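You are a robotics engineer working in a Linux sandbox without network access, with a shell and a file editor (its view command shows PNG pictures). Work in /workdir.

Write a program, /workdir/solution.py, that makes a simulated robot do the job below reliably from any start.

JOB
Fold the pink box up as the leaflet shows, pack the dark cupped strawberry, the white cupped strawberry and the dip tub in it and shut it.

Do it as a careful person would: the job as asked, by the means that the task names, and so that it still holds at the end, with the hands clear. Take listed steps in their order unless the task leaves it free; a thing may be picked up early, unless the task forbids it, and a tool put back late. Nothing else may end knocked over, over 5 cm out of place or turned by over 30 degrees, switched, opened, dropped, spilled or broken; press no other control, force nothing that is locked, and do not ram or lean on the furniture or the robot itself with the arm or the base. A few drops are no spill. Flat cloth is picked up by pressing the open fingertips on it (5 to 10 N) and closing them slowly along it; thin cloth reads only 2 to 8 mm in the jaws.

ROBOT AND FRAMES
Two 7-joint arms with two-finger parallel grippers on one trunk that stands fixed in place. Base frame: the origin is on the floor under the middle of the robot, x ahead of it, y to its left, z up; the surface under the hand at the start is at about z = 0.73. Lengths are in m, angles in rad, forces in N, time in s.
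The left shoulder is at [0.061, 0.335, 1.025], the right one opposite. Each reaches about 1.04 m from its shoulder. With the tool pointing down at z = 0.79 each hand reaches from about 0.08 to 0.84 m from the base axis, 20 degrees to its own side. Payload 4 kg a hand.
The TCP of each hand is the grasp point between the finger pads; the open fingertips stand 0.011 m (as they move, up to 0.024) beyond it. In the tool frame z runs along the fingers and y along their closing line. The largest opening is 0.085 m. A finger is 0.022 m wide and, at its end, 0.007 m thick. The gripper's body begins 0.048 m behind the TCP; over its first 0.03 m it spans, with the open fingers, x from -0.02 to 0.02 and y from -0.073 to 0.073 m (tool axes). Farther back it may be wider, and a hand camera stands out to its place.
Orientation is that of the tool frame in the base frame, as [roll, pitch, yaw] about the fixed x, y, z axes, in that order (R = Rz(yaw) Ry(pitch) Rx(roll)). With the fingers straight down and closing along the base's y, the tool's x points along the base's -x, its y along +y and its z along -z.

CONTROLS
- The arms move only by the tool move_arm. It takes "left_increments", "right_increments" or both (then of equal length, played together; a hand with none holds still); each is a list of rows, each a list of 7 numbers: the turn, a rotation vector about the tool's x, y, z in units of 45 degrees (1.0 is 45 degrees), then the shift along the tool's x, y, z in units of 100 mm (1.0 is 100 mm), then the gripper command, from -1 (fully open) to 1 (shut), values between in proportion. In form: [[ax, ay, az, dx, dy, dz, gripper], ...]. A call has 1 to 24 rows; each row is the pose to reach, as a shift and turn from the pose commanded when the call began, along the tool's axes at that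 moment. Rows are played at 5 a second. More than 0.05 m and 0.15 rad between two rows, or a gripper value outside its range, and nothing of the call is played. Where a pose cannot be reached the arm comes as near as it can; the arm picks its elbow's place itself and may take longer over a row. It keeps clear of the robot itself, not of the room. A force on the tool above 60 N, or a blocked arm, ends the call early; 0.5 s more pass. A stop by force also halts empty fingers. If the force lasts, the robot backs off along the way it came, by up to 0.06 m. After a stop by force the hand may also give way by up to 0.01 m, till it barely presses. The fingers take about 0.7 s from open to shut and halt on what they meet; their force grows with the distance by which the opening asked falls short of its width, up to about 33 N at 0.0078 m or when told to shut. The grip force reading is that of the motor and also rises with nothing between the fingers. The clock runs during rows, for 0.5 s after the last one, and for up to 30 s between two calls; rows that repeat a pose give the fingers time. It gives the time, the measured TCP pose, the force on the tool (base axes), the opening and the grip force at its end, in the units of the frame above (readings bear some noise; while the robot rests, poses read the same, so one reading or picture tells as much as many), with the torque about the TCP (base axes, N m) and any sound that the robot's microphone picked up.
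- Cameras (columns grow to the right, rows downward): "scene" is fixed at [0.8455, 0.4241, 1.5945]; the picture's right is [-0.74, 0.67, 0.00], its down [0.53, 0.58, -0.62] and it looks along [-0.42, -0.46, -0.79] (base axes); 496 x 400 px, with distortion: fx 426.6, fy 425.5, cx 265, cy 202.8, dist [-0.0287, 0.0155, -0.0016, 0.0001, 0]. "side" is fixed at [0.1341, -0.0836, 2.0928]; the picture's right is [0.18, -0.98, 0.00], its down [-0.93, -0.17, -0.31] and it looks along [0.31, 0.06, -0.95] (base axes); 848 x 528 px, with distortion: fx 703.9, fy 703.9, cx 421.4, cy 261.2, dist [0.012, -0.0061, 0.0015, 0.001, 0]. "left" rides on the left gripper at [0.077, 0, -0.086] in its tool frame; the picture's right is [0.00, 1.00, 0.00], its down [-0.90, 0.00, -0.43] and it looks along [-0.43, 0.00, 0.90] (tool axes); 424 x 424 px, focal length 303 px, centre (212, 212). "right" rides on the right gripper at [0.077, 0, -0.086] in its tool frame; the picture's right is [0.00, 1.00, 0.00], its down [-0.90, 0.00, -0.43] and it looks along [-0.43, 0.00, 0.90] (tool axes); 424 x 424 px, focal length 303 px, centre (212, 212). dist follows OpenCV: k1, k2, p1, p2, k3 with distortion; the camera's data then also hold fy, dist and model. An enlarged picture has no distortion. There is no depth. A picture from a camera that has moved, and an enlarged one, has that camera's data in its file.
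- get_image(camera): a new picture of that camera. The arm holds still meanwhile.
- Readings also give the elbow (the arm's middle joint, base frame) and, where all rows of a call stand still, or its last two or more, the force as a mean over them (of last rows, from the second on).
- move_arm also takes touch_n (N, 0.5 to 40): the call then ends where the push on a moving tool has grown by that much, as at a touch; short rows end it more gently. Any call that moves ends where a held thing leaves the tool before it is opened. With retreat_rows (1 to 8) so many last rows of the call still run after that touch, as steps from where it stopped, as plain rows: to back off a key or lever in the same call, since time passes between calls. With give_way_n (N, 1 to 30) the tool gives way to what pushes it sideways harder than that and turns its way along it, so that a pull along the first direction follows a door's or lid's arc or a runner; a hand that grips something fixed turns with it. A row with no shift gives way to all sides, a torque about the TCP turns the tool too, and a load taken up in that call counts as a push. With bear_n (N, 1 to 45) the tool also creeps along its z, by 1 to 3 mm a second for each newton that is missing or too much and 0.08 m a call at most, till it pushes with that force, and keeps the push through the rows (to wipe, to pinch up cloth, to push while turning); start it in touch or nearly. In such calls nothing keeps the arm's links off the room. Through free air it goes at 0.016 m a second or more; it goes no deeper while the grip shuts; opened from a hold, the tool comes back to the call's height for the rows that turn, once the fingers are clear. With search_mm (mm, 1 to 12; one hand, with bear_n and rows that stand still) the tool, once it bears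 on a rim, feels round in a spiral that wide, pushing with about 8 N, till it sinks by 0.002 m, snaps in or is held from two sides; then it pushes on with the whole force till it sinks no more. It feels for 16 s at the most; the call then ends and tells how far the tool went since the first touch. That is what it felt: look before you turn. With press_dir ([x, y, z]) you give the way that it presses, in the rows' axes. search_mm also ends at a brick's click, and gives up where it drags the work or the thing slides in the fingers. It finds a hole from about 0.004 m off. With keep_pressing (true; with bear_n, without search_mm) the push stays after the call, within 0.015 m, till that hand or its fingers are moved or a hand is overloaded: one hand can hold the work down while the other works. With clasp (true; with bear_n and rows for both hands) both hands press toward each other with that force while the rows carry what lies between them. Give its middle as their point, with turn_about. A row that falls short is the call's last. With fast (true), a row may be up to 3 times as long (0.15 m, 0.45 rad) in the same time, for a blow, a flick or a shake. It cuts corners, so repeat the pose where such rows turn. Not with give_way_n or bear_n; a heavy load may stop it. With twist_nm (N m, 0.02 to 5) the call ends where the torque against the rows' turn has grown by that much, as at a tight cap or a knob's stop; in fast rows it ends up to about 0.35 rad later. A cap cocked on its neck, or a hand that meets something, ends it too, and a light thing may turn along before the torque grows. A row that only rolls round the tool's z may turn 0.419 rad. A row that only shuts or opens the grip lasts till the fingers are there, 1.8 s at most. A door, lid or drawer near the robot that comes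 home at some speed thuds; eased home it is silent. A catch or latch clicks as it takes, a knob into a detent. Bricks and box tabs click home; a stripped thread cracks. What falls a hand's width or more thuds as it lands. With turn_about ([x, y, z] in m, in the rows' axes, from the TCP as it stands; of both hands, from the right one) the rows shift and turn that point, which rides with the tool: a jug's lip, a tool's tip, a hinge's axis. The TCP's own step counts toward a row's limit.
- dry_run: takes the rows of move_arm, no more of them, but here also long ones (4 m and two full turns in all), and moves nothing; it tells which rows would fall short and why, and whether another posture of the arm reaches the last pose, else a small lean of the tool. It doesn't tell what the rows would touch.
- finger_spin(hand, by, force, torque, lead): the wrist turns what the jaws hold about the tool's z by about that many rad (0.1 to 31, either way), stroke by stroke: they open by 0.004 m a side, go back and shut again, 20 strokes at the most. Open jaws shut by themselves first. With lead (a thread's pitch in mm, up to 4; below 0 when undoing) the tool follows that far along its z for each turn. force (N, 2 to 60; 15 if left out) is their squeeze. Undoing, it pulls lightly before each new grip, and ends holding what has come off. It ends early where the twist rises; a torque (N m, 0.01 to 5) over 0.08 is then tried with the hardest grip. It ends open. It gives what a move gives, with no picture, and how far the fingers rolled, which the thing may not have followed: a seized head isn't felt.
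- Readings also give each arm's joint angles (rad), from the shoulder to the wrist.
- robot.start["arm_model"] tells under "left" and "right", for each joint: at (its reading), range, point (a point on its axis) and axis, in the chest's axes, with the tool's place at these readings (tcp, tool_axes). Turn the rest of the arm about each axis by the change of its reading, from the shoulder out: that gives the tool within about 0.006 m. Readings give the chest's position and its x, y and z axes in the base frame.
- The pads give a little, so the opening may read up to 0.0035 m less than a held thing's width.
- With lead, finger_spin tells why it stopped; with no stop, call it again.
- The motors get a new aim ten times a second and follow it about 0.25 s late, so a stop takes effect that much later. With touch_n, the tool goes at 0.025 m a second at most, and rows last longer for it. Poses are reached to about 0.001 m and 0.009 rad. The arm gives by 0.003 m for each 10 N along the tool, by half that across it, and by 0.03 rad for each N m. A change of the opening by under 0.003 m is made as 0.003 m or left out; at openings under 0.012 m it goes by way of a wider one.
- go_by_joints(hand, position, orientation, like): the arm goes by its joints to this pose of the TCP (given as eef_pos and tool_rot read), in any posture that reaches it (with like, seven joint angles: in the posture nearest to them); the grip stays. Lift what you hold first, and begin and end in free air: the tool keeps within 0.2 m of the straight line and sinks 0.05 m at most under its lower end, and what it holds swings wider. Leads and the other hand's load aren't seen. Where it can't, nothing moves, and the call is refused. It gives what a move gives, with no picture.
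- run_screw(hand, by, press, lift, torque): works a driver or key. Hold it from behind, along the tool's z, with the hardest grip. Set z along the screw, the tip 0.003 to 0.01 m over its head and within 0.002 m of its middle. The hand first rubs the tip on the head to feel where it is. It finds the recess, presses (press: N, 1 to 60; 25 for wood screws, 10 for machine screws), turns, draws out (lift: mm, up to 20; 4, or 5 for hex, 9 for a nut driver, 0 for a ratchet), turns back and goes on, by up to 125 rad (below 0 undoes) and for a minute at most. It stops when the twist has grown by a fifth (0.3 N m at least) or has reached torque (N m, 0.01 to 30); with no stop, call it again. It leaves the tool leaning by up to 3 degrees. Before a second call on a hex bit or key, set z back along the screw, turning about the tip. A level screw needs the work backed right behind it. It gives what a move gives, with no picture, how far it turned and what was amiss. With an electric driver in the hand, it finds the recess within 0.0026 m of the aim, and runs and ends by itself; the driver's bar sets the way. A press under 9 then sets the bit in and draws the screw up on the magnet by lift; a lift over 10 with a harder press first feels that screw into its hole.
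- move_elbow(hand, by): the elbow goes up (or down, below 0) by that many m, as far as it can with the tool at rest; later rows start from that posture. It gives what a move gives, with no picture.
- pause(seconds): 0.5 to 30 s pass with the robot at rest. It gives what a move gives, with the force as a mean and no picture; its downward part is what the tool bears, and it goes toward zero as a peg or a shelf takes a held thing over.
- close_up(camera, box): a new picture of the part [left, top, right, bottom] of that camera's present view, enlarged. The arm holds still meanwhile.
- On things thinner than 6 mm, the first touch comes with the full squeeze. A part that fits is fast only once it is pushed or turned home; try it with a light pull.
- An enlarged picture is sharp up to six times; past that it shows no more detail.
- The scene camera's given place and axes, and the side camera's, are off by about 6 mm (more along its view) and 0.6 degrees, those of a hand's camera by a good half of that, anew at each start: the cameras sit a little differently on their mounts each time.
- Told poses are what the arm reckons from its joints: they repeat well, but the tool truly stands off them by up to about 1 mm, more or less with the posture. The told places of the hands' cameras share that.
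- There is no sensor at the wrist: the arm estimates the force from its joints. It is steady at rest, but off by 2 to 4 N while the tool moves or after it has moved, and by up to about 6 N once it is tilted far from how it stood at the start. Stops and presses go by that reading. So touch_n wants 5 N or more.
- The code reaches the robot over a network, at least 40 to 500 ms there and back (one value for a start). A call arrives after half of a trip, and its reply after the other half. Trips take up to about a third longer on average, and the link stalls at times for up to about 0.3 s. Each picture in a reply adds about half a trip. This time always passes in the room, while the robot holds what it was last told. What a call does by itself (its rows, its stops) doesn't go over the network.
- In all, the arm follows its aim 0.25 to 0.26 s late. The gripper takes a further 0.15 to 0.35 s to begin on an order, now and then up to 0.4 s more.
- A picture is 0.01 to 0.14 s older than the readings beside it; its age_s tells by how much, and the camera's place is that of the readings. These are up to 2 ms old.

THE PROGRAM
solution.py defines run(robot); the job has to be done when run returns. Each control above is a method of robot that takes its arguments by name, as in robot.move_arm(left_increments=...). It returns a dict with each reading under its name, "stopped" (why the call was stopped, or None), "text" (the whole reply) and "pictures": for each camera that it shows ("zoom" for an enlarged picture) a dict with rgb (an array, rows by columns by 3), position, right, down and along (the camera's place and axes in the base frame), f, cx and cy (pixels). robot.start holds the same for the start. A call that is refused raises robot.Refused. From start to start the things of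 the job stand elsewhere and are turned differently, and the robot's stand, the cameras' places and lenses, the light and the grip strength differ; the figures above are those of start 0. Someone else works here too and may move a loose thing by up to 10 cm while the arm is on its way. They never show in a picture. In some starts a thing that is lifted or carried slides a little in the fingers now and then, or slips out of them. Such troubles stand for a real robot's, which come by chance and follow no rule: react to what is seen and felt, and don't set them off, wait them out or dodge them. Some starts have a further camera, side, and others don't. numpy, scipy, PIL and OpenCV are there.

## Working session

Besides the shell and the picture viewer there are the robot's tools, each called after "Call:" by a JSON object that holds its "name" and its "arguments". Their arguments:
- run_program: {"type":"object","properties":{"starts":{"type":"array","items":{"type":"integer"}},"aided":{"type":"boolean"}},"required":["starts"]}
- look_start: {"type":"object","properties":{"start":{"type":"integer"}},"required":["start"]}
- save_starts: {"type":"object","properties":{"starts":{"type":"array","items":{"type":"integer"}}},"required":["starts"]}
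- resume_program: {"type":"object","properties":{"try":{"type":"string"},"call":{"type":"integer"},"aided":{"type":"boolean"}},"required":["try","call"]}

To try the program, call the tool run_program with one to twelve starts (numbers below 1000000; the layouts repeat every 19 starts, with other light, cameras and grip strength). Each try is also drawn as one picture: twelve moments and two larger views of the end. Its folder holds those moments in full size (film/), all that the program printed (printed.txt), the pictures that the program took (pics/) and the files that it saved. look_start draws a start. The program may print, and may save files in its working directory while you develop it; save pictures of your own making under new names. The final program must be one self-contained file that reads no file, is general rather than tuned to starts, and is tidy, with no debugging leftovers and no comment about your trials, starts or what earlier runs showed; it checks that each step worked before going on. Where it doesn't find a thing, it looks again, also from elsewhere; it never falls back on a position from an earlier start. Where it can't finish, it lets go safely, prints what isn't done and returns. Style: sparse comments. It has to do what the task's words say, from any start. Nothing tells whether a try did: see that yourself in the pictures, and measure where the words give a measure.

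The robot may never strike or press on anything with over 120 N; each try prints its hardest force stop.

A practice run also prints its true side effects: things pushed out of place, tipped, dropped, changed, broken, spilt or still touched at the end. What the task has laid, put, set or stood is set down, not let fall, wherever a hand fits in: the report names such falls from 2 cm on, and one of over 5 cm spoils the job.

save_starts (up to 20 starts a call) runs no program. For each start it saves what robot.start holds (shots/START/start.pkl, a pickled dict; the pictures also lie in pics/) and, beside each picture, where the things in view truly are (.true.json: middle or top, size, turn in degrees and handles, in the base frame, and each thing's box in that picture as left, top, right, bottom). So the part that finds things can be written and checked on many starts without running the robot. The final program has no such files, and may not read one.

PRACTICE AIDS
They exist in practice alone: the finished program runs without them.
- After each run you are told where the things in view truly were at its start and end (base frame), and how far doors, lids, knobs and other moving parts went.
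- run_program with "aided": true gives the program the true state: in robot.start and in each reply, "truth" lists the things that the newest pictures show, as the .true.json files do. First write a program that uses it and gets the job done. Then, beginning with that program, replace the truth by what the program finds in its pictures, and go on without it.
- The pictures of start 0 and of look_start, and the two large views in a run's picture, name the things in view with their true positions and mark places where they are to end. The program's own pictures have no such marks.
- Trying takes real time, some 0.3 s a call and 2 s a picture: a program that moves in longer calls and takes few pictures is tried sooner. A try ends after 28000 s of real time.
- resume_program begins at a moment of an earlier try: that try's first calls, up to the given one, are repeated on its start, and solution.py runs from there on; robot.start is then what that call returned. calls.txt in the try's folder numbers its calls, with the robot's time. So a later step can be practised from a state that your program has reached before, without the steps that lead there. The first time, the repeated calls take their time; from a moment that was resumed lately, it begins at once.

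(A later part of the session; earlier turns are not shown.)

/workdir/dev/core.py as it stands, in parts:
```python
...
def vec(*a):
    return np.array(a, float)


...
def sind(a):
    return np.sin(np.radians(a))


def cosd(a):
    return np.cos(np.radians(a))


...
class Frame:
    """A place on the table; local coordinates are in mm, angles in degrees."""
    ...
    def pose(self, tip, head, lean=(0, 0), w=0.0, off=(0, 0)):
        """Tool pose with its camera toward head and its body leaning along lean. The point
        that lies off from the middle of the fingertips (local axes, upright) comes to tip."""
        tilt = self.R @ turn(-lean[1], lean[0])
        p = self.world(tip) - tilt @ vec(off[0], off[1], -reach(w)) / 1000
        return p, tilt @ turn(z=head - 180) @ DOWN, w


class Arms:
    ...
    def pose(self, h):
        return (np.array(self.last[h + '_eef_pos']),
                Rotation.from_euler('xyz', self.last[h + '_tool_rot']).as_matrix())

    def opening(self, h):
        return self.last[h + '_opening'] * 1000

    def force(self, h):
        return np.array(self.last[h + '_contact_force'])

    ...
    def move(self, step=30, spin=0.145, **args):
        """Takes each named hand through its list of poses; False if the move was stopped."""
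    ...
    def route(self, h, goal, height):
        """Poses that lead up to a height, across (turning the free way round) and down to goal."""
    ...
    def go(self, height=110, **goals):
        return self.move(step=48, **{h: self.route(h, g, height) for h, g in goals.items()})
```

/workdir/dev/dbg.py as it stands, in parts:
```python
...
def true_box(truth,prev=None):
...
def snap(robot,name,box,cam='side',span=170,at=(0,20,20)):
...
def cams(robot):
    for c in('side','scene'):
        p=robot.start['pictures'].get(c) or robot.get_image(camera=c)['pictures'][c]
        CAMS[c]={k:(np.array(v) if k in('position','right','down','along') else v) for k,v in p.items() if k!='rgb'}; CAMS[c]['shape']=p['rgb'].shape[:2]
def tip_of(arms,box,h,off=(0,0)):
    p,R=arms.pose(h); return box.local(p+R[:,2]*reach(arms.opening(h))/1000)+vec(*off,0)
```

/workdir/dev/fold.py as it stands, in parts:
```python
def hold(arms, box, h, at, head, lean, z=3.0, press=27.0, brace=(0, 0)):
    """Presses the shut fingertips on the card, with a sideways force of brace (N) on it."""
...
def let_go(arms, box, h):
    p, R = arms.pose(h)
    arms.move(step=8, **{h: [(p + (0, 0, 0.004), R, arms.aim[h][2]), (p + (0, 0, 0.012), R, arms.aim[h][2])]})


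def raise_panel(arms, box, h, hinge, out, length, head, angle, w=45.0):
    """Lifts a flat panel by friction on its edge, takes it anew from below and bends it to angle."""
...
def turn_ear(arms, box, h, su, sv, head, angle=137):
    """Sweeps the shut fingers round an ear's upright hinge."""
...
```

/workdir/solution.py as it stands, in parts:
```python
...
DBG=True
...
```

```bash
cd /workdir && ls && cat dev/core.py
```

```text
__pycache__
dev
pics
runs
shots
solution.py
start0
view
import numpy as np
import cv2
from scipy.spatial.transform import Rotation

TABLE = 0.730
HANDS = ('left', 'right')
DOWN = np.diag([-1.0, 1.0, -1.0])


def vec(*a):
    return np.array(a, float)


def turn(x=0.0, y=0.0, z=0.0):
    return Rotation.from_rotvec([x, y, z], degrees=True).as_matrix()


def sind(a):
    return np.sin(np.radians(a))


def cosd(a):
    return np.cos(np.radians(a))


def reach(w):
    """How far the fingertips stand beyond the TCP at opening w (mm)."""
    return np.sqrt(57.15 ** 2 - (w / 2 - 5.3) ** 2) - 32.9


class Frame:
    """A place on the table; local coordinates are in mm, angles in degrees."""

    def __init__(self, x, y, yaw):
        self.x, self.y, self.yaw = x, y, yaw
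        self.o, self.R = vec(x, y, TABLE), turn(z=yaw)

    def world(self, p):
        return self.o + np.asarray(p, float) @ self.R.T / 1000

    def local(self, p):
        return (np.asarray(p, float) - self.o) @ self.R * 1000

    def pose(self, tip, head, lean=(0, 0), w=0.0, off=(0, 0)):
        """Tool pose with its camera toward head and its body leaning along lean. The point
        that lies off from the middle of the fingertips (local axes, upright) comes to tip."""
        tilt = self.R @ turn(-lean[1], lean[0])
        p = self.world(tip) - tilt @ vec(off[0], off[1], -reach(w)) / 1000
        return p, tilt @ turn(z=head - 180) @ DOWN, w


class Arms:
    def __init__(self, robot):
        self.robot, self.last = robot, robot.start
        self.aim = {h: (*self.pose(h), self.opening(h)) for h in HANDS}

    def pose(self, h):
        return (np.array(self.last[h + '_eef_pos']),
                Rotation.from_euler('xyz', self.last[h + '_tool_rot']).as_matrix())

    def opening(self, h):
        return self.last[h + '_opening'] * 1000

    def force(self, h):
        return np.array(self.last[h + '_contact_force'])

    def rows(self, h, way, step, spin):
        p, R, w = self.aim[h]
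        out = []
        for p1, R1, w1 in way:
            rv = Rotation.from_matrix(R.T @ R1).as_rotvec()
            n = int(np.ceil(max(np.linalg.norm(p1 - p) * 1000 / step, np.linalg.norm(rv) / spin, 1) - 1e-6))
            out += [(p + (p1 - p) * t, R @ Rotation.from_rotvec(rv * t).as_matrix(), w + (w1 - w) * t)
                    for t in np.arange(1, n + 1) / n]
            p, R, w = p1, R1, w1
        return out

    def move(self, step=30, spin=0.145, **args):
        """Takes each named hand through its list of poses; False if the move was stopped."""
        ways = {h: self.rows(h, args.pop(h), step, spin) for h in HANDS if h in args}
        n = max(map(len, ways.values()))
        for i in range(0, n, 24):
            part = {h: (way + way[-1:] * n)[i:min(i + 24, n)] for h, way in ways.items()}
            for h, way in part.items():
                p0, R0, _ = self.aim[h]
                args[h + '_increments'] = [
                    np.r_[Rotation.from_matrix(R0.T @ R).as_rotvec(degrees=True) / 45, R0.T @ (p - p0) * 10,
                          np.clip(1 - 2 * w / 85, -1, 1)].tolist() for p, R, w in way]
            self.last = self.robot.move_arm(**args)
            self.note()
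            for h, way in part.items():
                self.aim[h] = (*self.pose(h), way[-1][2]) if self.last['stopped'] else way[-1]
            if self.last['stopped']:
                return False
        return True

    def note(self):
        pass

    def heading(self, h, R):
        """The camera's heading, counted on the wrist's free range."""
        head = np.degrees(np.arctan2(R[1, 0] + R[0, 1], R[0, 0] - R[1, 1]))
        low = 145 if h == 'left' else 170
        return (head - low) % 360 + low

    def route(self, h, goal, height):
        """Poses that lead up to a height, across (turning the free way round) and down to goal."""
        p0, R0, w0 = self.aim[h]
        p1, R1, w1 = goal
        h0, h1 = self.heading(h, R0), self.heading(h, R1)
        tilt0, tilt1 = (Rotation.from_matrix(R @ DOWN.T @ turn(z=180 - a)).as_rotvec() for R, a in ((R0, h0), (R1, h1)))
        a, b = (vec(p[0], p[1], max(p[2], TABLE + height / 1000)) for p in (p0, p1))
        n = int(max(abs(h1 - h0) / 8, np.linalg.norm(b - a) / 0.045, np.linalg.norm(tilt1 - tilt0) / 0.1)) + 1
        way = [(a, R0, w0)] if a[2] > p0[2] + 0.002 else []
        for t in np.arange(1, n + 1) / n:
            R = Rotation.from_rotvec(tilt0 + (tilt1 - tilt0) * t).as_matrix() @ turn(z=h0 + (h1 - h0) * t - 180) @ DOWN
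            way.append((a + (b - a) * t, R, w1))
        return way + [goal]

    def go(self, height=110, **goals):
        return self.move(step=48, **{h: self.route(h, g, height) for h, g in goals.items()})
```

```bash
cd /workdir && cat dev/fold.py dev/dbg.py dev/x.py dev/b.sh dev/mont.py
```

```text
def hold(arms, box, h, at, head, lean, z=3.0, press=27.0, brace=(0, 0)):
    """Presses the shut fingertips on the card, with a sideways force of brace (N) on it."""
    z += 9 * sind(np.hypot(*lean))
    tip = vec(at[0], at[1], z)
    arms.go(**{h: box.pose(tip + (0, 0, 12), head, lean)})
    back = box.local(vec(0.06, 0.335 if h == 'left' else -0.335, 0))[:2] - tip[:2]
    shift = vec(*back / np.linalg.norm(back) * 0.2 * press, -press)
    arms.move(step=6, **{h: [box.pose(tip, head, lean), box.pose(tip + shift, head, lean)]})
    print('hold', box.R.T @ arms.force(h), tip_of(arms, box, h))
    shift[:2] += np.clip(((box.R.T @ arms.force(h))[:2] + brace) * 0.5, -5, 5)
    arms.move(**{h: [box.pose(tip + shift, head, lean)] * 2})
    print('hold', box.R.T @ arms.force(h), tip_of(arms, box, h))


def let_go(arms, box, h):
    p, R = arms.pose(h)
    arms.move(step=8, **{h: [(p + (0, 0, 0.004), R, arms.aim[h][2]), (p + (0, 0, 0.012), R, arms.aim[h][2])]})


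def raise_panel(arms, box, h, hinge, out, length, head, angle, w=45.0):
    """Lifts a flat panel by friction on its edge, takes it anew from below and bends it to angle."""
    hinge, out = vec(*hinge), vec(*out)

    def pad(r, z):
        return box.pose((*(hinge + out * r), z), head, out * 4.7, w, out * w / 2)

    arms.go(**{h: pad(length + 5, 12)})
    low, r = -0.6, length - 6.5
    arms.move(step=4, **{h: [pad(length + 4, low + 0.6), pad(length + 1, low), pad(r + 2, low), pad(r, low), pad(r, low)]})
    push = (box.R.T @ arms.force(h))[:2] @ out
    edge = (tip_of(arms, box, h)[:2] - hinge) @ out + w / 2
    print('edge', round(edge, 1), box.R.T @ arms.force(h), tip_of(arms, box, h))
    r -= np.clip((8.5 - push) * 0.6, -2, 3)
    arms.move(**{h: [pad(r, low)] + [pad(r * cosd(a), low + r * sind(a)) for a in np.r_[3:30:3, 30:56:5]]})
    print('lifted', box.R.T @ arms.force(h), tip_of(arms, box, h))
    depth = 11
    way = [pad(length * cosd(30) + 2, length * sind(50)), pad(length + 3, length * sind(35)), pad(length + 3, 2)]
    way += [pad(length * cosd(a) + 1.5 * sind(a), max(2, length * sind(a) + 1.5 - depth)) for a in range(18, 91, 8)]
    r = length - depth
    over = [pad(r * cosd(a) + 1.5 * sind(a), r * sind(a) + 1.5 - 1.5 * cosd(a)) for a in np.linspace(90, angle, 8)[1:]]
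    arms.move(step=12, **{h: way + over})
    print('bent', box.R.T @ arms.force(h), tip_of(arms, box, h))
    if DBG: snap(arms.robot, 'over%d' % arms.last['time'], box)
    arms.move(**{h: over[-2::-2] + [pad(16, r + 2), pad(20, length + 12)]})


def turn_ear(arms, box, h, su, sv, head, angle=137):
    """Sweeps the shut fingers round an ear's upright hinge."""
    def at(a, z=14, r=40.0):
        along, normal = vec(-su * sind(a), sv * cosd(a)), vec(su * cosd(a), sv * sind(a))
        half = 7 * abs(normal[0]) + 11 * abs(normal[1])
        return box.pose((*(vec(su * 92.5, sv * 73.2) + along * r + normal * (half + 1.5)), z), head)

    arms.go(**{h: at(-28, 62)})
    arms.move(step=16, **{h: [at(-28)] + [at(a) for a in np.linspace(-10, angle, 14)]})
    if DBG: snap(arms.robot, 'ear%d' % arms.last['time'], box)
    arms.move(step=16, **{h: [at(a) for a in np.linspace(angle, 65, 5)[1:]] + [at(65, 62)]})

import pickle
from PIL import Image
np.set_printoptions(precision=1, suppress=True, linewidth=170)
KNOWN=('time','left','right','chest')
def _note(self):
    for l in self.last['text'].split('\n'):
        if not l.startswith(KNOWN): print('   >>',self.last['time'],l[:200])
Arms.note=_note
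PIV={'pink box back wall':(0,76.5),'pink box front wall':(0,-76.5),'pink box left side':(-91.5,0),'pink box right side':(91.5,0)}
def true_box(truth,prev=None):
    A=[];Bq=[]
    th={t['name']:t for t in truth}
    for n,q in PIV.items():
        if n in th: A.append(q); Bq.append(th[n]['pivot'][:2])
    if 'pink box' in th: A.append((0,0)); Bq.append(th['pink box']['centre'][:2])
    ax=[np.degrees(np.arctan2(th[n]['axis'][1],th[n]['axis'][0])) for n in('pink box back wall','pink box lid','pink box lid flap') if n in th]
    for n,q in (('pink box lid',125.8),('pink box lid flap',269)):
        if n in th and abs(th[n]['pivot'][2]-0.7315)<0.002: A.append((0,q)); Bq.append(th[n]['pivot'][:2])
    if len(A)<2: print('no truth'); return prev
    A=np.array(A)/1000;Bq=np.array(Bq); a=A-A.mean(0); b=Bq-Bq.mean(0)
    yaw=np.arctan2((a[:,0]*b[:,1]-a[:,1]*b[:,0]).sum(),(a*b).sum())
    c=Bq.mean(0)-turn(z=np.degrees(yaw))[:2,:2]@A.mean(0)
    return Frame(c[0],c[1],np.degrees(yaw))
def snap(robot,name,box,cam='side',span=170,at=(0,20,20)):
    p=robot.start['pictures'].get(cam) if 'side' in robot.start['pictures'] else None
    c=CAMS[cam]; q=box.world(at)-c['position']; z=q@c['along']; x=c['f']*(q@c['right'])/z+c['cx']; y=c['f']*(q@c['down'])/z+c['cy']; s=c['f']*span/1000/z
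    H,W=c['shape']
    r=robot.close_up(camera=cam,box=[int(max(0,x-s*1.3)),int(max(0,y-s*.8)),int(min(W,x+s*1.3)),int(min(H,y+s*.8))])
    Image.fromarray(r['pictures']['zoom']['rgb']).save(name+'.png')
    if 'truth' not in r: return box
    nb=true_box(r['truth'],box)
    print(name,{t['name'][9:]:t['now'] for t in r['truth'] if abs(t.get('now',0))>1},'box',box.local(nb.o)[:2],round(nb.yaw-box.yaw,1),[t['tilt'] for t in r['truth'] if t['name']=='pink box'])
    global TRUTH; TRUTH=r['truth']
    return nb
CAMS={}
def cams(robot):
    for c in('side','scene'):
        p=robot.start['pictures'].get(c) or robot.get_image(camera=c)['pictures'][c]
        CAMS[c]={k:(np.array(v) if k in('position','right','down','along') else v) for k,v in p.items() if k!='rgb'}; CAMS[c]['shape']=p['rgb'].shape[:2]
def tip_of(arms,box,h,off=(0,0)):
    p,R=arms.pose(h); return box.local(p+R[:,2]*reach(arms.opening(h))/1000)+vec(*off,0)

DBG=True
def run(robot):
    cams(robot)
    arms=Arms(robot); box=Frame(0.491,0.044,12)
    hinge,out,w,head,h=vec(91.5,35),vec(1,0),45,90,'left'
    def pad(r, z): return box.pose((*(hinge + out * r), z), head, out * 4.7, w, out * w / 2)
    r=38.3
    def arc(a0,a1): return [pad(r * cosd(a) + 1.5 * sind(a), r * sind(a) + 1.5 - 1.5 * cosd(a)) for a in np.linspace(a0, a1, 7)]
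    arms.move(left=[pad(30,60),pad(30,38)])
    for i,(ang,dw) in enumerate(((137,0),(137,0),(137,12),(147,0),(147,0),(157,0))):
        arms.move(left=arc(90,ang))
        if dw: robot.pause(seconds=dw)
        print(ang,dw,box.R.T@arms.force(h)); snap(robot,f'p{i}',box)
        arms.move(left=arc(ang,90)+[pad(30,38)]); snap(robot,f'q{i}',box)
cd /workdir; cat dev/core.py dev/fold.py dev/dbg.py dev/x.py > solution.py; python3 -m py_compile solution.py; date +%T
import sys, numpy as np, cv2, glob
from PIL import Image
# usage: mont.py run cols width names...
run=sorted(glob.glob('/workdir/runs/'+(sys.argv[1] if sys.argv[1]!='-' else '')+'*'))[-1]; cols=int(sys.argv[2]); W=int(sys.argv[3])
fs=[]
for n in sys.argv[4:]: fs+=sorted(glob.glob(f'{run}/{n}.png'))
ims=[]
for f in fs:
    im=np.array(Image.open(f).convert('RGB')); im=cv2.resize(im,(W,int(im.shape[0]*W/im.shape[1])),interpolation=cv2.INTER_AREA).copy()
    cv2.putText(im,f.split('/')[-1][:-4],(4,16),0,0.55,(255,255,0),2); ims.append(im)
H=max(i.shape[0] for i in ims); ims=[np.pad(i,((0,H-i.shape[0]),(0,0),(0,0))) for i in ims]
while len(ims)%cols: ims.append(ims[0]*0)
Image.fromarray(np.vstack([np.hstack(ims[r:r+cols]) for r in range(0,len(ims),cols)])).save('/workdir/view/m.png'); print(run,len(fs))
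```

Call:
{"name": "resume_program", "arguments": {"try": "015_start0", "call": 26, "aided": true}}

```text
start 0: the program ran to its end; ended at 96 s after 28 calls; force stops 0; side effects: berry box is still touched; picture: runs/016_start0/film.png
truly, at the start (base frame, m): pink box middle [0.491, 0.044, 0.731], turned 12.0 degrees; dark cupped strawberry middle [0.613, -0.218, 0.752], turned 55.0 degrees; pink box inside top [0.491, 0.045, 0.733], turned 12.0 degrees; white cupped strawberry middle [0.573, -0.275, 0.752], turned 55.0 degrees; dip tub middle [0.533, -0.333, 0.749], turned -35.0 degrees; pink box back wall middle [0.47, 0.143, 0.731], turned to -0.0 degrees (shut 90.0, open 0.0); pink box left back ear middle [0.357, 0.118, 0.731], turned to 0.0 degrees (shut 90.0, open 0.0); pink box left side middle [0.377, 0.02, 0.731], turned to -0.0 degrees (shut 90.0, open 0.0); pink box lid middle [0.45, 0.237, 0.731], turned to 0.0 degrees (shut 90.0, open 0.0); pink box right back ear middle [0.584, 0.166, 0.731], turned to 0.0 degrees (shut 90.0, open 0.0); pink box left lid wing middle [0.346, 0.218, 0.731], turned to 0.0 degrees (shut 90.0, open 0.0); pink box right side middle [0.605, 0.068, 0.731], turned to 0.0 degrees (shut 90.0, open 0.0); pink box front wall middle [0.512, -0.055, 0.731], turned to -0.0 degrees (shut 90.0, open 0.0); order tray middle [0.573, -0.276, 0.735], turned -35.0 degrees; pink box left front ear middle [0.399, -0.08, 0.731], turned to -0.0 degrees (shut 90.0, open 0.0); pink box right lid wing middle [0.553, 0.262, 0.731], turned to 0.0 degrees (shut 90.0, open 0.0)
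truly, at the end (base frame, m): pink box middle [0.491, 0.044, 0.731], turned 12.0 degrees; dark cupped strawberry middle [0.613, -0.218, 0.752], turned 55.0 degrees; pink box inside top [0.491, 0.046, 0.733], turned 12.0 degrees; white cupped strawberry middle [0.573, -0.275, 0.752], turned 55.0 degrees; dip tub middle [0.533, -0.333, 0.749], turned -35.0 degrees; pink box right side middle [0.584, 0.064, 0.756], turned to 82.0 degrees (shut 90.0, open 0.0); pink box front wall middle [0.512, -0.055, 0.732], turned to 0.1 degrees (shut 90.0, open 0.0); pink box right back ear middle [0.565, 0.162, 0.756], turned to -2.3 degrees (shut 90.0, open 0.0); pink box wall top middle [0.518, -0.082, 0.732], turned to -0.0 degrees (shut 90.0, open 0.0); pink box left side middle [0.392, 0.023, 0.754], turned to 67.0 degrees (shut 90.0, open 0.0); pink box left front ear middle [0.413, -0.077, 0.754], turned to 0.0 degrees (shut 90.0, open 0.0); pink box inner wall middle [0.523, -0.109, 0.732], turned to -0.0 degrees (shut 90.0, open 0.0); pink box right front ear middle [0.606, -0.036, 0.756], turned to -2.3 degrees (shut 90.0, open 0.0); pink box back wall middle [0.47, 0.143, 0.731], turned to 0.1 degrees (shut 90.0, open 0.0); pink box left back ear middle [0.372, 0.122, 0.754], turned to 0.0 degrees (shut 90.0, open 0.0); pink box right lid wing middle [0.554, 0.262, 0.732], turned to -0.0 degrees (shut 90.0, open 0.0)
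truly, parts that move: pink box back wall turns from 90 (shut) to 0 (open) degrees: -0 at the start, -0 to 0.1 on the way, 0.1 at the end; pink box left back ear turns from 90 (shut) to 0 (open) degrees: 0 at the start, 0 to 0 on the way, 0 at the end; pink box left side turns from 90 (shut) to 0 (open) degrees: -0 at the start, -0 to 130.9 on the way, 67 at the end; pink box lid turns from 90 (shut) to 0 (open) degrees: 0 at the start, -0.1 to 0 on the way, -0.1 at the end; pink box right back ear turns from 90 (shut) to 0 (open) degrees: 0 at the start, -9.6 to 0 on the way, -2.3 at the end; pink box left lid wing turns from 90 (shut) to 0 (open) degrees: 0 at the start, 0 to 0 on the way, -0 at the end; pink box right side turns from 90 (shut) to 0 (open) degrees: 0 at the start, 0 to 140.2 on the way, 82 at the end; pink box front wall turns from 90 (shut) to 0 (open) degrees: -0 at the start, -0 to 0.1 on the way, 0.1 at the end
137 0 [ 2.2 -0.7  1.6]
p0 {'right side': 131.9, 'left side': 67.1} box [ 0.2 -0. ] 0.0 [0]
q0 {'right side': 71.7, 'left side': 67.1} box [ 0.2 -0. ] 0.0 [0]
137 0 [3.5 0.1 2.5]
p1 {'right side': 132.2, 'left side': 67.1} box [ 0.2 -0. ] 0.0 [0]
q1 {'right side': 74.3, 'left side': 67.1} box [ 0.2 -0. ] 0.0 [0]
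137 12 [ 3.1 -0.9  4. ]
p2 {'right side': 131.9, 'left side': 67.0} box [ 0.3 -0.1] -0.1 [0]
q2 {'right side': 78.0, 'left side': 67.0} box [ 0.4 -0.1] -0.1 [0]
147 0 [ 5.  -0.6  6.3]
p3 {'right side': 136.4, 'right back ear': -3.0, 'left side': 67.0, 'right front ear': -3.0} box [ 0.3 -0.1] -0.1 [0]
q3 {'right side': 79.5, 'left side': 67.0} box [ 0.4 -0.1] -0.1 [0]
147 0 [3.2 0.2 6.8]
p4 {'right side': 136.8, 'right back ear': -3.9, 'left side': 67.0, 'right front ear': -3.9} box [ 0.3 -0.1] -0.1 [0]
q4 {'right side': 80.3, 'left side': 67.0} box [ 0.4 -0.1] -0.1 [0]
157 0 [ 3.5  1.2 10.4]
p5 {'right side': 140.2, 'right back ear': -9.6, 'left side': 67.0, 'right front ear': -9.6} box [ 0.3 -0.1] -0.1 [0]
q5 {'right side': 82.0, 'right back ear': -2.3, 'left side': 67.0, 'right front ear': -2.3} box [ 0.4 -0.1] -0.1 [0]
```

View /workdir/start0/pics/000_side.png

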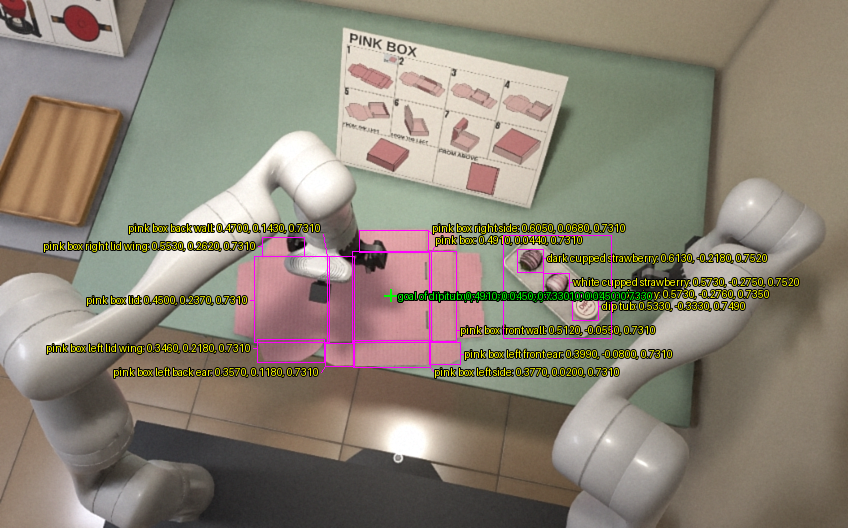

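```bash
cd /workdir
python3 - <<'E'
import re
s=open('dev/fold.py').read()
s=s.replace("""    print('bent', box.R.T @ arms.force(h), tip_of(arms, box, h))
    if DBG: snap(arms.robot, 'over%d' % arms.last['time'], box)
""","""    arms.wait(6)
""")
s=s.replace("""    print('lifted', box.R.T @ arms.force(h), tip_of(arms, box, h))
""","")
s=s.replace("""    if DBG: snap(arms.robot, 'ear%d' % arms.last['time'], box)
""","""    arms.wait(2)
""")
s=s.replace("""    print('hold', box.R.T @ arms.force(h), tip_of(arms, box, h))
    shift[:2]""","""    shift[:2]""")
s+='''

def raise_front(arms, box, h, head, u=0.0, w=45.0):
    out, length = vec(0, -1), 103.5

    def pad(r, z):
        return box.pose((u, -76.5 - r, z), head, out * 4.7, w, out * w / 2)

    arms.go(**{h: pad(length + 4, 20)})
    low, r = -0.6, length - 6.5
    arms.move(step=5, **{h: [pad(length + 3, low + 0.6), pad(length + 1, low), pad(r + 2, low), pad(r, low), pad(r, low)]})
    push = (box.R.T @ arms.force(h))[:2] @ out
    print('edge', box.R.T @ arms.force(h), tip_of(arms, box, h))
    r -= np.clip((7 - push) * 0.6, -2, 3)
    arms.move(**{h: [pad(r, low)] + [pad(r * cosd(a), low + r * sind(a)) for a in np.r_[1.5:15:1.5, 15:46:3]]})
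    print('lifted', box.R.T @ arms.force(h), tip_of(arms, box, h))
    snap(arms.robot, 'f0', box, 'scene')
    way = [pad(length * cosd(40) + 2, length * sind(45)), pad(length * cosd(20) + 2, length * sind(35))]
    way += [pad(length * cosd(a) + 1.5 * sind(a), length * sind(a) + 1.5 - 12) for a in range(15, 91, 5)]
    arms.move(step=12, **{h: way})
    snap(arms.robot, 'f1', box, 'scene')
'''
open('dev/fold.py','w').write(s)
s=open('dev/core.py').read()
s=s.replace('''    def note(self):''','''    def wait(self, seconds):
        self.last = self.robot.pause(seconds=seconds)

    def note(self):''')
open('dev/core.py','w').write(s)
E
cat > dev/x.py <<'E'

def run(robot):
    cams(robot)
    arms=Arms(robot); box=true_box(robot.start['truth'])
    arms.move(step=48, left=arms.route('left', box.pose((-100,120,150),90), 250))
    hold(arms,box,'right',(15,-40),270,(0,-25))
    raise_panel(arms,box,'left',(-91.5,35),(-1,0),49.3,90,144)
    arms.go(left=box.pose((0,120,110),90,w=45))
    let_go(arms,box,'right')
    hold(arms,box,'right',(-15,-40),270,(0,-25))
    raise_panel(arms,box,'left',(91.5,35),(1,0),49.3,90,144)
    snap(robot,'a',box)
    turn_ear(arms,box,'left',1,1,90)
    turn_ear(arms,box,'left',-1,1,90)
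    arms.go(left=box.pose((0,140,110),90))
    let_go(arms,box,'right')
    arms.go(right=box.pose((0,-150,110),270))
    snap(robot,'b',box)
    hold(arms,box,'left',(0,32),90,(0,25))
    turn_ear(arms,box,'right',1,-1,270)
    turn_ear(arms,box,'right',-1,-1,270)
    snap(robot,'c',box)
    raise_front(arms,box,'right',360)
E
sh dev/b.sh; cat runs/015_start0/calls.txt | cut -c1-100 | head -12; ls runs/015_start0
```

```text
00:10:48
1 0.1 s close_up
2 0.2 s get_image
3 0.3 s get_image
4 5.8 s move_arm
5 8.9 s move_arm
6 10.9 s move_arm
7 12.9 s move_arm
8 13.9 s move_arm
9 15.6 s move_arm
10 18.0 s move_arm
11 21.7 s move_arm
12 27.1 s move_arm
calls.txt
ear58.png
ear68.png
film
film.png
over27.png
over50.png
pics
printed.txt
s1.png
s2.png
s3.png
solution.py
```

Call:
{"name": "resume_program", "arguments": {"try": "002_start0", "call": 1, "aided": true}}

```text
start 0: the program ran to its end; ended at 137 s after 55 calls; force stops 0; side effects: berry box is still touched; picture: runs/017_start0/film.png
truly, at the start (base frame, m): pink box middle [0.491, 0.044, 0.731], turned 12.0 degrees; dark cupped strawberry middle [0.613, -0.218, 0.752], turned 55.0 degrees; pink box inside top [0.491, 0.045, 0.733], turned 12.0 degrees; white cupped strawberry middle [0.573, -0.275, 0.752], turned 55.0 degrees; dip tub middle [0.533, -0.333, 0.749], turned -35.0 degrees; pink box back wall middle [0.47, 0.143, 0.731], turned to -0.0 degrees (shut 90.0, open 0.0); pink box left back ear middle [0.357, 0.118, 0.731], turned to 0.0 degrees (shut 90.0, open 0.0); pink box left side middle [0.377, 0.02, 0.731], turned to -0.0 degrees (shut 90.0, open 0.0); pink box lid middle [0.45, 0.237, 0.731], turned to 0.0 degrees (shut 90.0, open 0.0); pink box right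 back ear middle [0.584, 0.166, 0.731], turned to 0.0 degrees (shut 90.0, open 0.0); pink box left lid wing middle [0.346, 0.218, 0.731], turned to 0.0 degrees (shut 90.0, open 0.0); pink box right side middle [0.605, 0.068, 0.731], turned to 0.0 degrees (shut 90.0, open 0.0); pink box front wall middle [0.512, -0.055, 0.731], turned to -0.0 degrees (shut 90.0, open 0.0); order tray middle [0.573, -0.276, 0.735], turned -35.0 degrees; pink box left front ear middle [0.399, -0.08, 0.731], turned to -0.0 degrees (shut 90.0, open 0.0); pink box right lid wing middle [0.553, 0.262, 0.731], turned to 0.0 degrees (shut 90.0, open 0.0)
truly, at the end (base frame, m): pink box middle [0.491, 0.043, 0.731], turned 12.0 degrees; dark cupped strawberry middle [0.613, -0.218, 0.752], turned 55.0 degrees; pink box inside top [0.491, 0.045, 0.733], turned 12.0 degrees; white cupped strawberry middle [0.573, -0.275, 0.752], turned 55.0 degrees; dip tub middle [0.533, -0.333, 0.749], turned -35.0 degrees; pink box back wall middle [0.471, 0.142, 0.731], turned to 0.3 degrees (shut 90.0, open 0.0); pink box left back ear middle [0.406, 0.107, 0.761], turned to 75.4 degrees (shut 90.0, open 0.0); pink box right back ear middle [0.545, 0.137, 0.761], turned to 74.8 degrees (shut 90.0, open 0.0); pink box left side middle [0.397, 0.024, 0.756], turned to 78.1 degrees (shut 90.0, open 0.0); pink box right side middle [0.587, 0.063, 0.755], turned to 76.1 degrees (shut 90.0, open 0.0); pink box right front ear middle [0.576, -0.021, 0.762], turned to 76.5 degrees (shut 90.0, open 0.0); pink box left front ear middle [0.44, -0.05, 0.761], turned to 75.0 degrees (shut 90.0, open 0.0); pink box front wall middle [0.512, -0.056, 0.735], turned to 7.6 degrees (shut 90.0, open 0.0); pink box wall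 top middle [0.518, -0.083, 0.738], turned to -1.4 degrees (shut 90.0, open 0.0); pink box inner wall middle [0.523, -0.109, 0.741], turned to -1.0 degrees (shut 90.0, open 0.0); pink box lid middle [0.451, 0.236, 0.732], turned to -0.2 degrees (shut 90.0, open 0.0)
truly, parts that move: pink box back wall turns from 90 (shut) to 0 (open) degrees: -0 at the start, -0 to 0.3 on the way, 0.3 at the end; pink box left back ear turns from 90 (shut) to 0 (open) degrees: 0 at the start, -3.4 to 135.8 on the way, 75.4 at the end; pink box left side turns from 90 (shut) to 0 (open) degrees: -0 at the start, -0 to 136.2 on the way, 78.1 at the end; pink box lid turns from 90 (shut) to 0 (open) degrees: 0 at the start, -0.2 to 0 on the way, -0.2 at the end; pink box right back ear turns from 90 (shut) to 0 (open) degrees: 0 at the start, -2.3 to 135.5 on the way, 74.8 at the end; pink box left lid wing turns from 90 (shut) to 0 (open) degrees: 0 at the start, 0 to 0 on the way, 0 at the end; pink box right side turns from 90 (shut) to 0 (open) degrees: 0 at the start, 0 to 135.5 on the way, 76.1 at the end; pink box front wall turns from 90 (shut) to 0 (open) degrees: -0 at the start, -0 to 30.2 on the way, 7.6 at the end
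hold [ 0.   0.7 41.3] [ 15.8 -40.7   6.5]
edge 47.7 [-6.9 -0.2 -0.2] [-116.7   35.5    1.9]
hold [-1.1  0.5 42.4] [-14.6 -40.5   6.4]
edge 48.0 [ 7.8 -2.4 -0.3] [117.   35.    2.3]
a {'right side': 79.1, 'right back ear': -1.3, 'left side': 79.5, 'left front ear': -1.1, 'right front ear': -1.3, 'left back ear': -1.1} box [-0.  0.] 0.1 [0]
b {'right back ear': 74.8, 'left back ear': 75.4, 'right front ear': -1.2} box [ 0.1 -0.8] 0.1 [0]
hold [-2.1  1.  53.2] [ 0.1 32.   6.8]
c {'left front ear': 75.0, 'left back ear': 75.4, 'right back ear': 74.8, 'left side': 78.1, 'right side': 76.1, 'right front ear': 76.5} box [ 0.1 -0.9] -0.1 [0]
edge [ 0.4 -6.4  1.7] [   1.  -157.5    1.5]
lifted [ 0.9 -4.5  1.3] [   0.8 -127.7   70.4]
f0 {'inner wall': 12.4, 'wall top': 13.7, 'left back ear': 75.4, 'right back ear': 74.8, 'front wall': 30.2, 'right front ear': 76.5, 'left front ear': 75.0, 'left side': 78.1, 'right side': 76.1} box [ 0.4 -1. ] -0.3 [0]
f1 {'left back ear': 75.4, 'right back ear': 74.8, 'left side': 78.1, 'right side': 76.1, 'right front ear': 76.5, 'left front ear': 75.0, 'front wall': 7.6, 'wall top': -1.4} box [ 0.4 -1. ] -0.3 [0]
```

```bash
cd /workdir && python3 dev/mont.py - 2 600 c f0 f1; tail -14 runs/017_start0/calls.txt
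```

```text
/workdir/runs/017_start0 3
43 105.3 s move_arm
44 107.8 s pause
45 109.8 s move_arm
46 111.8 s move_arm
47 115.8 s move_arm
48 118.4 s pause
49 120.3 s move_arm
50 120.4 s close_up
51 124.3 s move_arm
52 126.9 s move_arm
53 131.7 s move_arm
54 131.8 s close_up
55 137.1 s move_arm
56 137.2 s close_up
```

View /workdir/view/m.png

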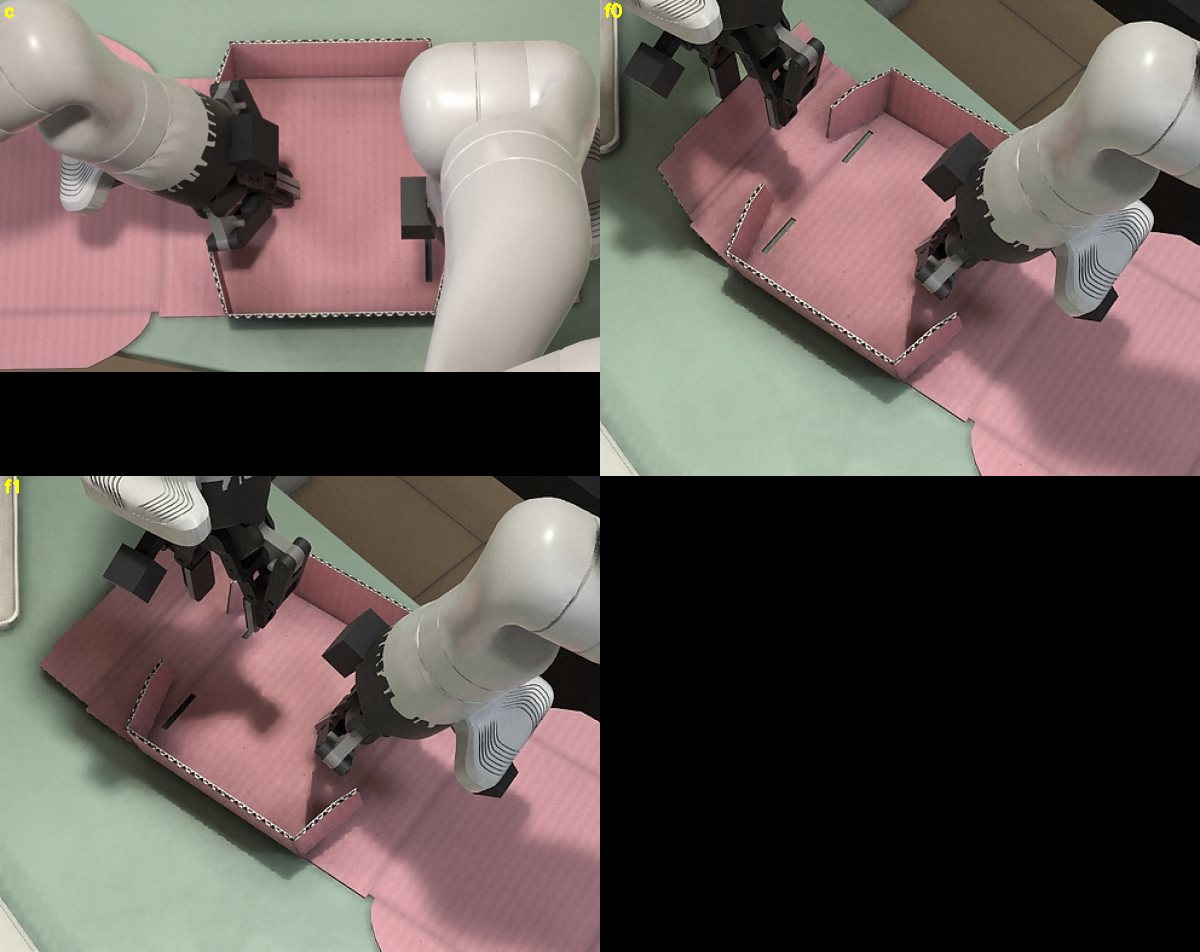

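```bash
cd /workdir && python3 - <<'E'
s=open('dev/fold.py').read()
s=s[:s.index('def raise_front')]
s+='''def raise_front(arms, box, h, head, u=0.0, w=45.0):
    out, length = vec(0, -1), 103.5

    def pad(r, z):
        return box.pose((u, -76.5 - r, z), head, out * 4.7, w, out * w / 2)

    arms.go(**{h: pad(length + 4, 20)})
    low, r = -0.6, length - 6.5
    arms.move(step=5, **{h: [pad(length + 3, low + 0.6), pad(length + 1, low), pad(r + 2, low), pad(r, low), pad(r, low)]})
    push = (box.R.T @ arms.force(h))[:2] @ out
    r -= np.clip((7 - push) * 0.6, -2, 3)
    arc = [pad(r * cosd(a), low + r * sind(a)) for a in np.r_[0:15:2, 15:53:3]]
    arms.move(**{h: arc})
    snap(arms.robot, 'f0', box, 'scene')
    arms.move(step=12, **{h: arc[-3:8:-2] + [pad(length + 3, 18), pad(length + 3, 2)]})
    snap(arms.robot, 'f1', box, 'scene')
    r = length - 4
    way = [pad(r * cosd(a), max(2, r * sind(a) - 9)) for a in np.r_[8:30:3, 30:61:5]]
    arms.move(step=12, **{h: way})
    snap(arms.robot, 'f2', box, 'scene')
    way = [pad(r * cosd(a), r * sind(a) - 9) for a in range(65, 96, 5)]
    arms.move(step=12, **{h: way})
    snap(arms.robot, 'f3', box, 'scene')
    arms.wait(3)
    arms.move(step=16, **{h: way[-2::-1] + [pad(60, 85), pad(90, 85)]})
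    snap(arms.robot, 'f4', box, 'scene')


def roll_front(arms, box, h, head, w=50.0):
    def back(v, z):
        return box.pose((0, v, z), head, w=w, off=(0, w / 2 + 7))

    def mid(v, z, w):
        return box.pose((0, v, z), head, w=w)

    arms.move(step=16, **{h: [back(-172, 90), back(-172, 52)]})
    way = [back(-76.5 - 103.5 * cosd(a) - 1.5, max(52, 103.5 * sind(a) - 19)) for a in range(35, 91, 5)]
    arms.move(step=16, **{h: way})
    snap(arms.robot, 'g0', box, 'scene')
    way = [back(-78 + 42 * sind(a), 52 + 33 * cosd(a)) for a in range(10, 91, 10)]
    arms.move(step=16, **{h: way})
    snap(arms.robot, 'g1', box, 'scene')
    print(box.R.T @ arms.force(h))
    arms.move(step=5, **{h: [mid(-69, 32, w)]})
    snap(arms.robot, 'g2', box, 'scene')
    print(box.R.T @ arms.force(h))
    arms.move(step=2, **{h: [mid(-71, 25, 32), mid(-73, 21, 18)]})
    snap(arms.robot, 'g3', box, 'scene')
    print(box.R.T @ arms.force(h), arms.opening(h))
    arms.move(**{h: [mid(-73.2, 20, 5)] * 4})
    snap(arms.robot, 'g4', box, 'scene')
    print(box.R.T @ arms.force(h), arms.opening(h), arms.last[h + '_gripper_force'])
    arms.move(**{h: [mid(-73.2, 20, 30)] * 4 + [mid(-73.2, 80, 30)]})
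    snap(arms.robot, 'g5', box, 'scene')
'''
open('dev/fold.py','w').write(s)
E
cat > dev/x.py <<'E'

def run(robot):
    cams(robot)
    arms=Arms(robot); box=Frame(0.4912,0.0432,12)
    raise_front(arms,box,'right',360)
    roll_front(arms,box,'right',360)
E
sh dev/b.sh
```

```text
00:15:46
```

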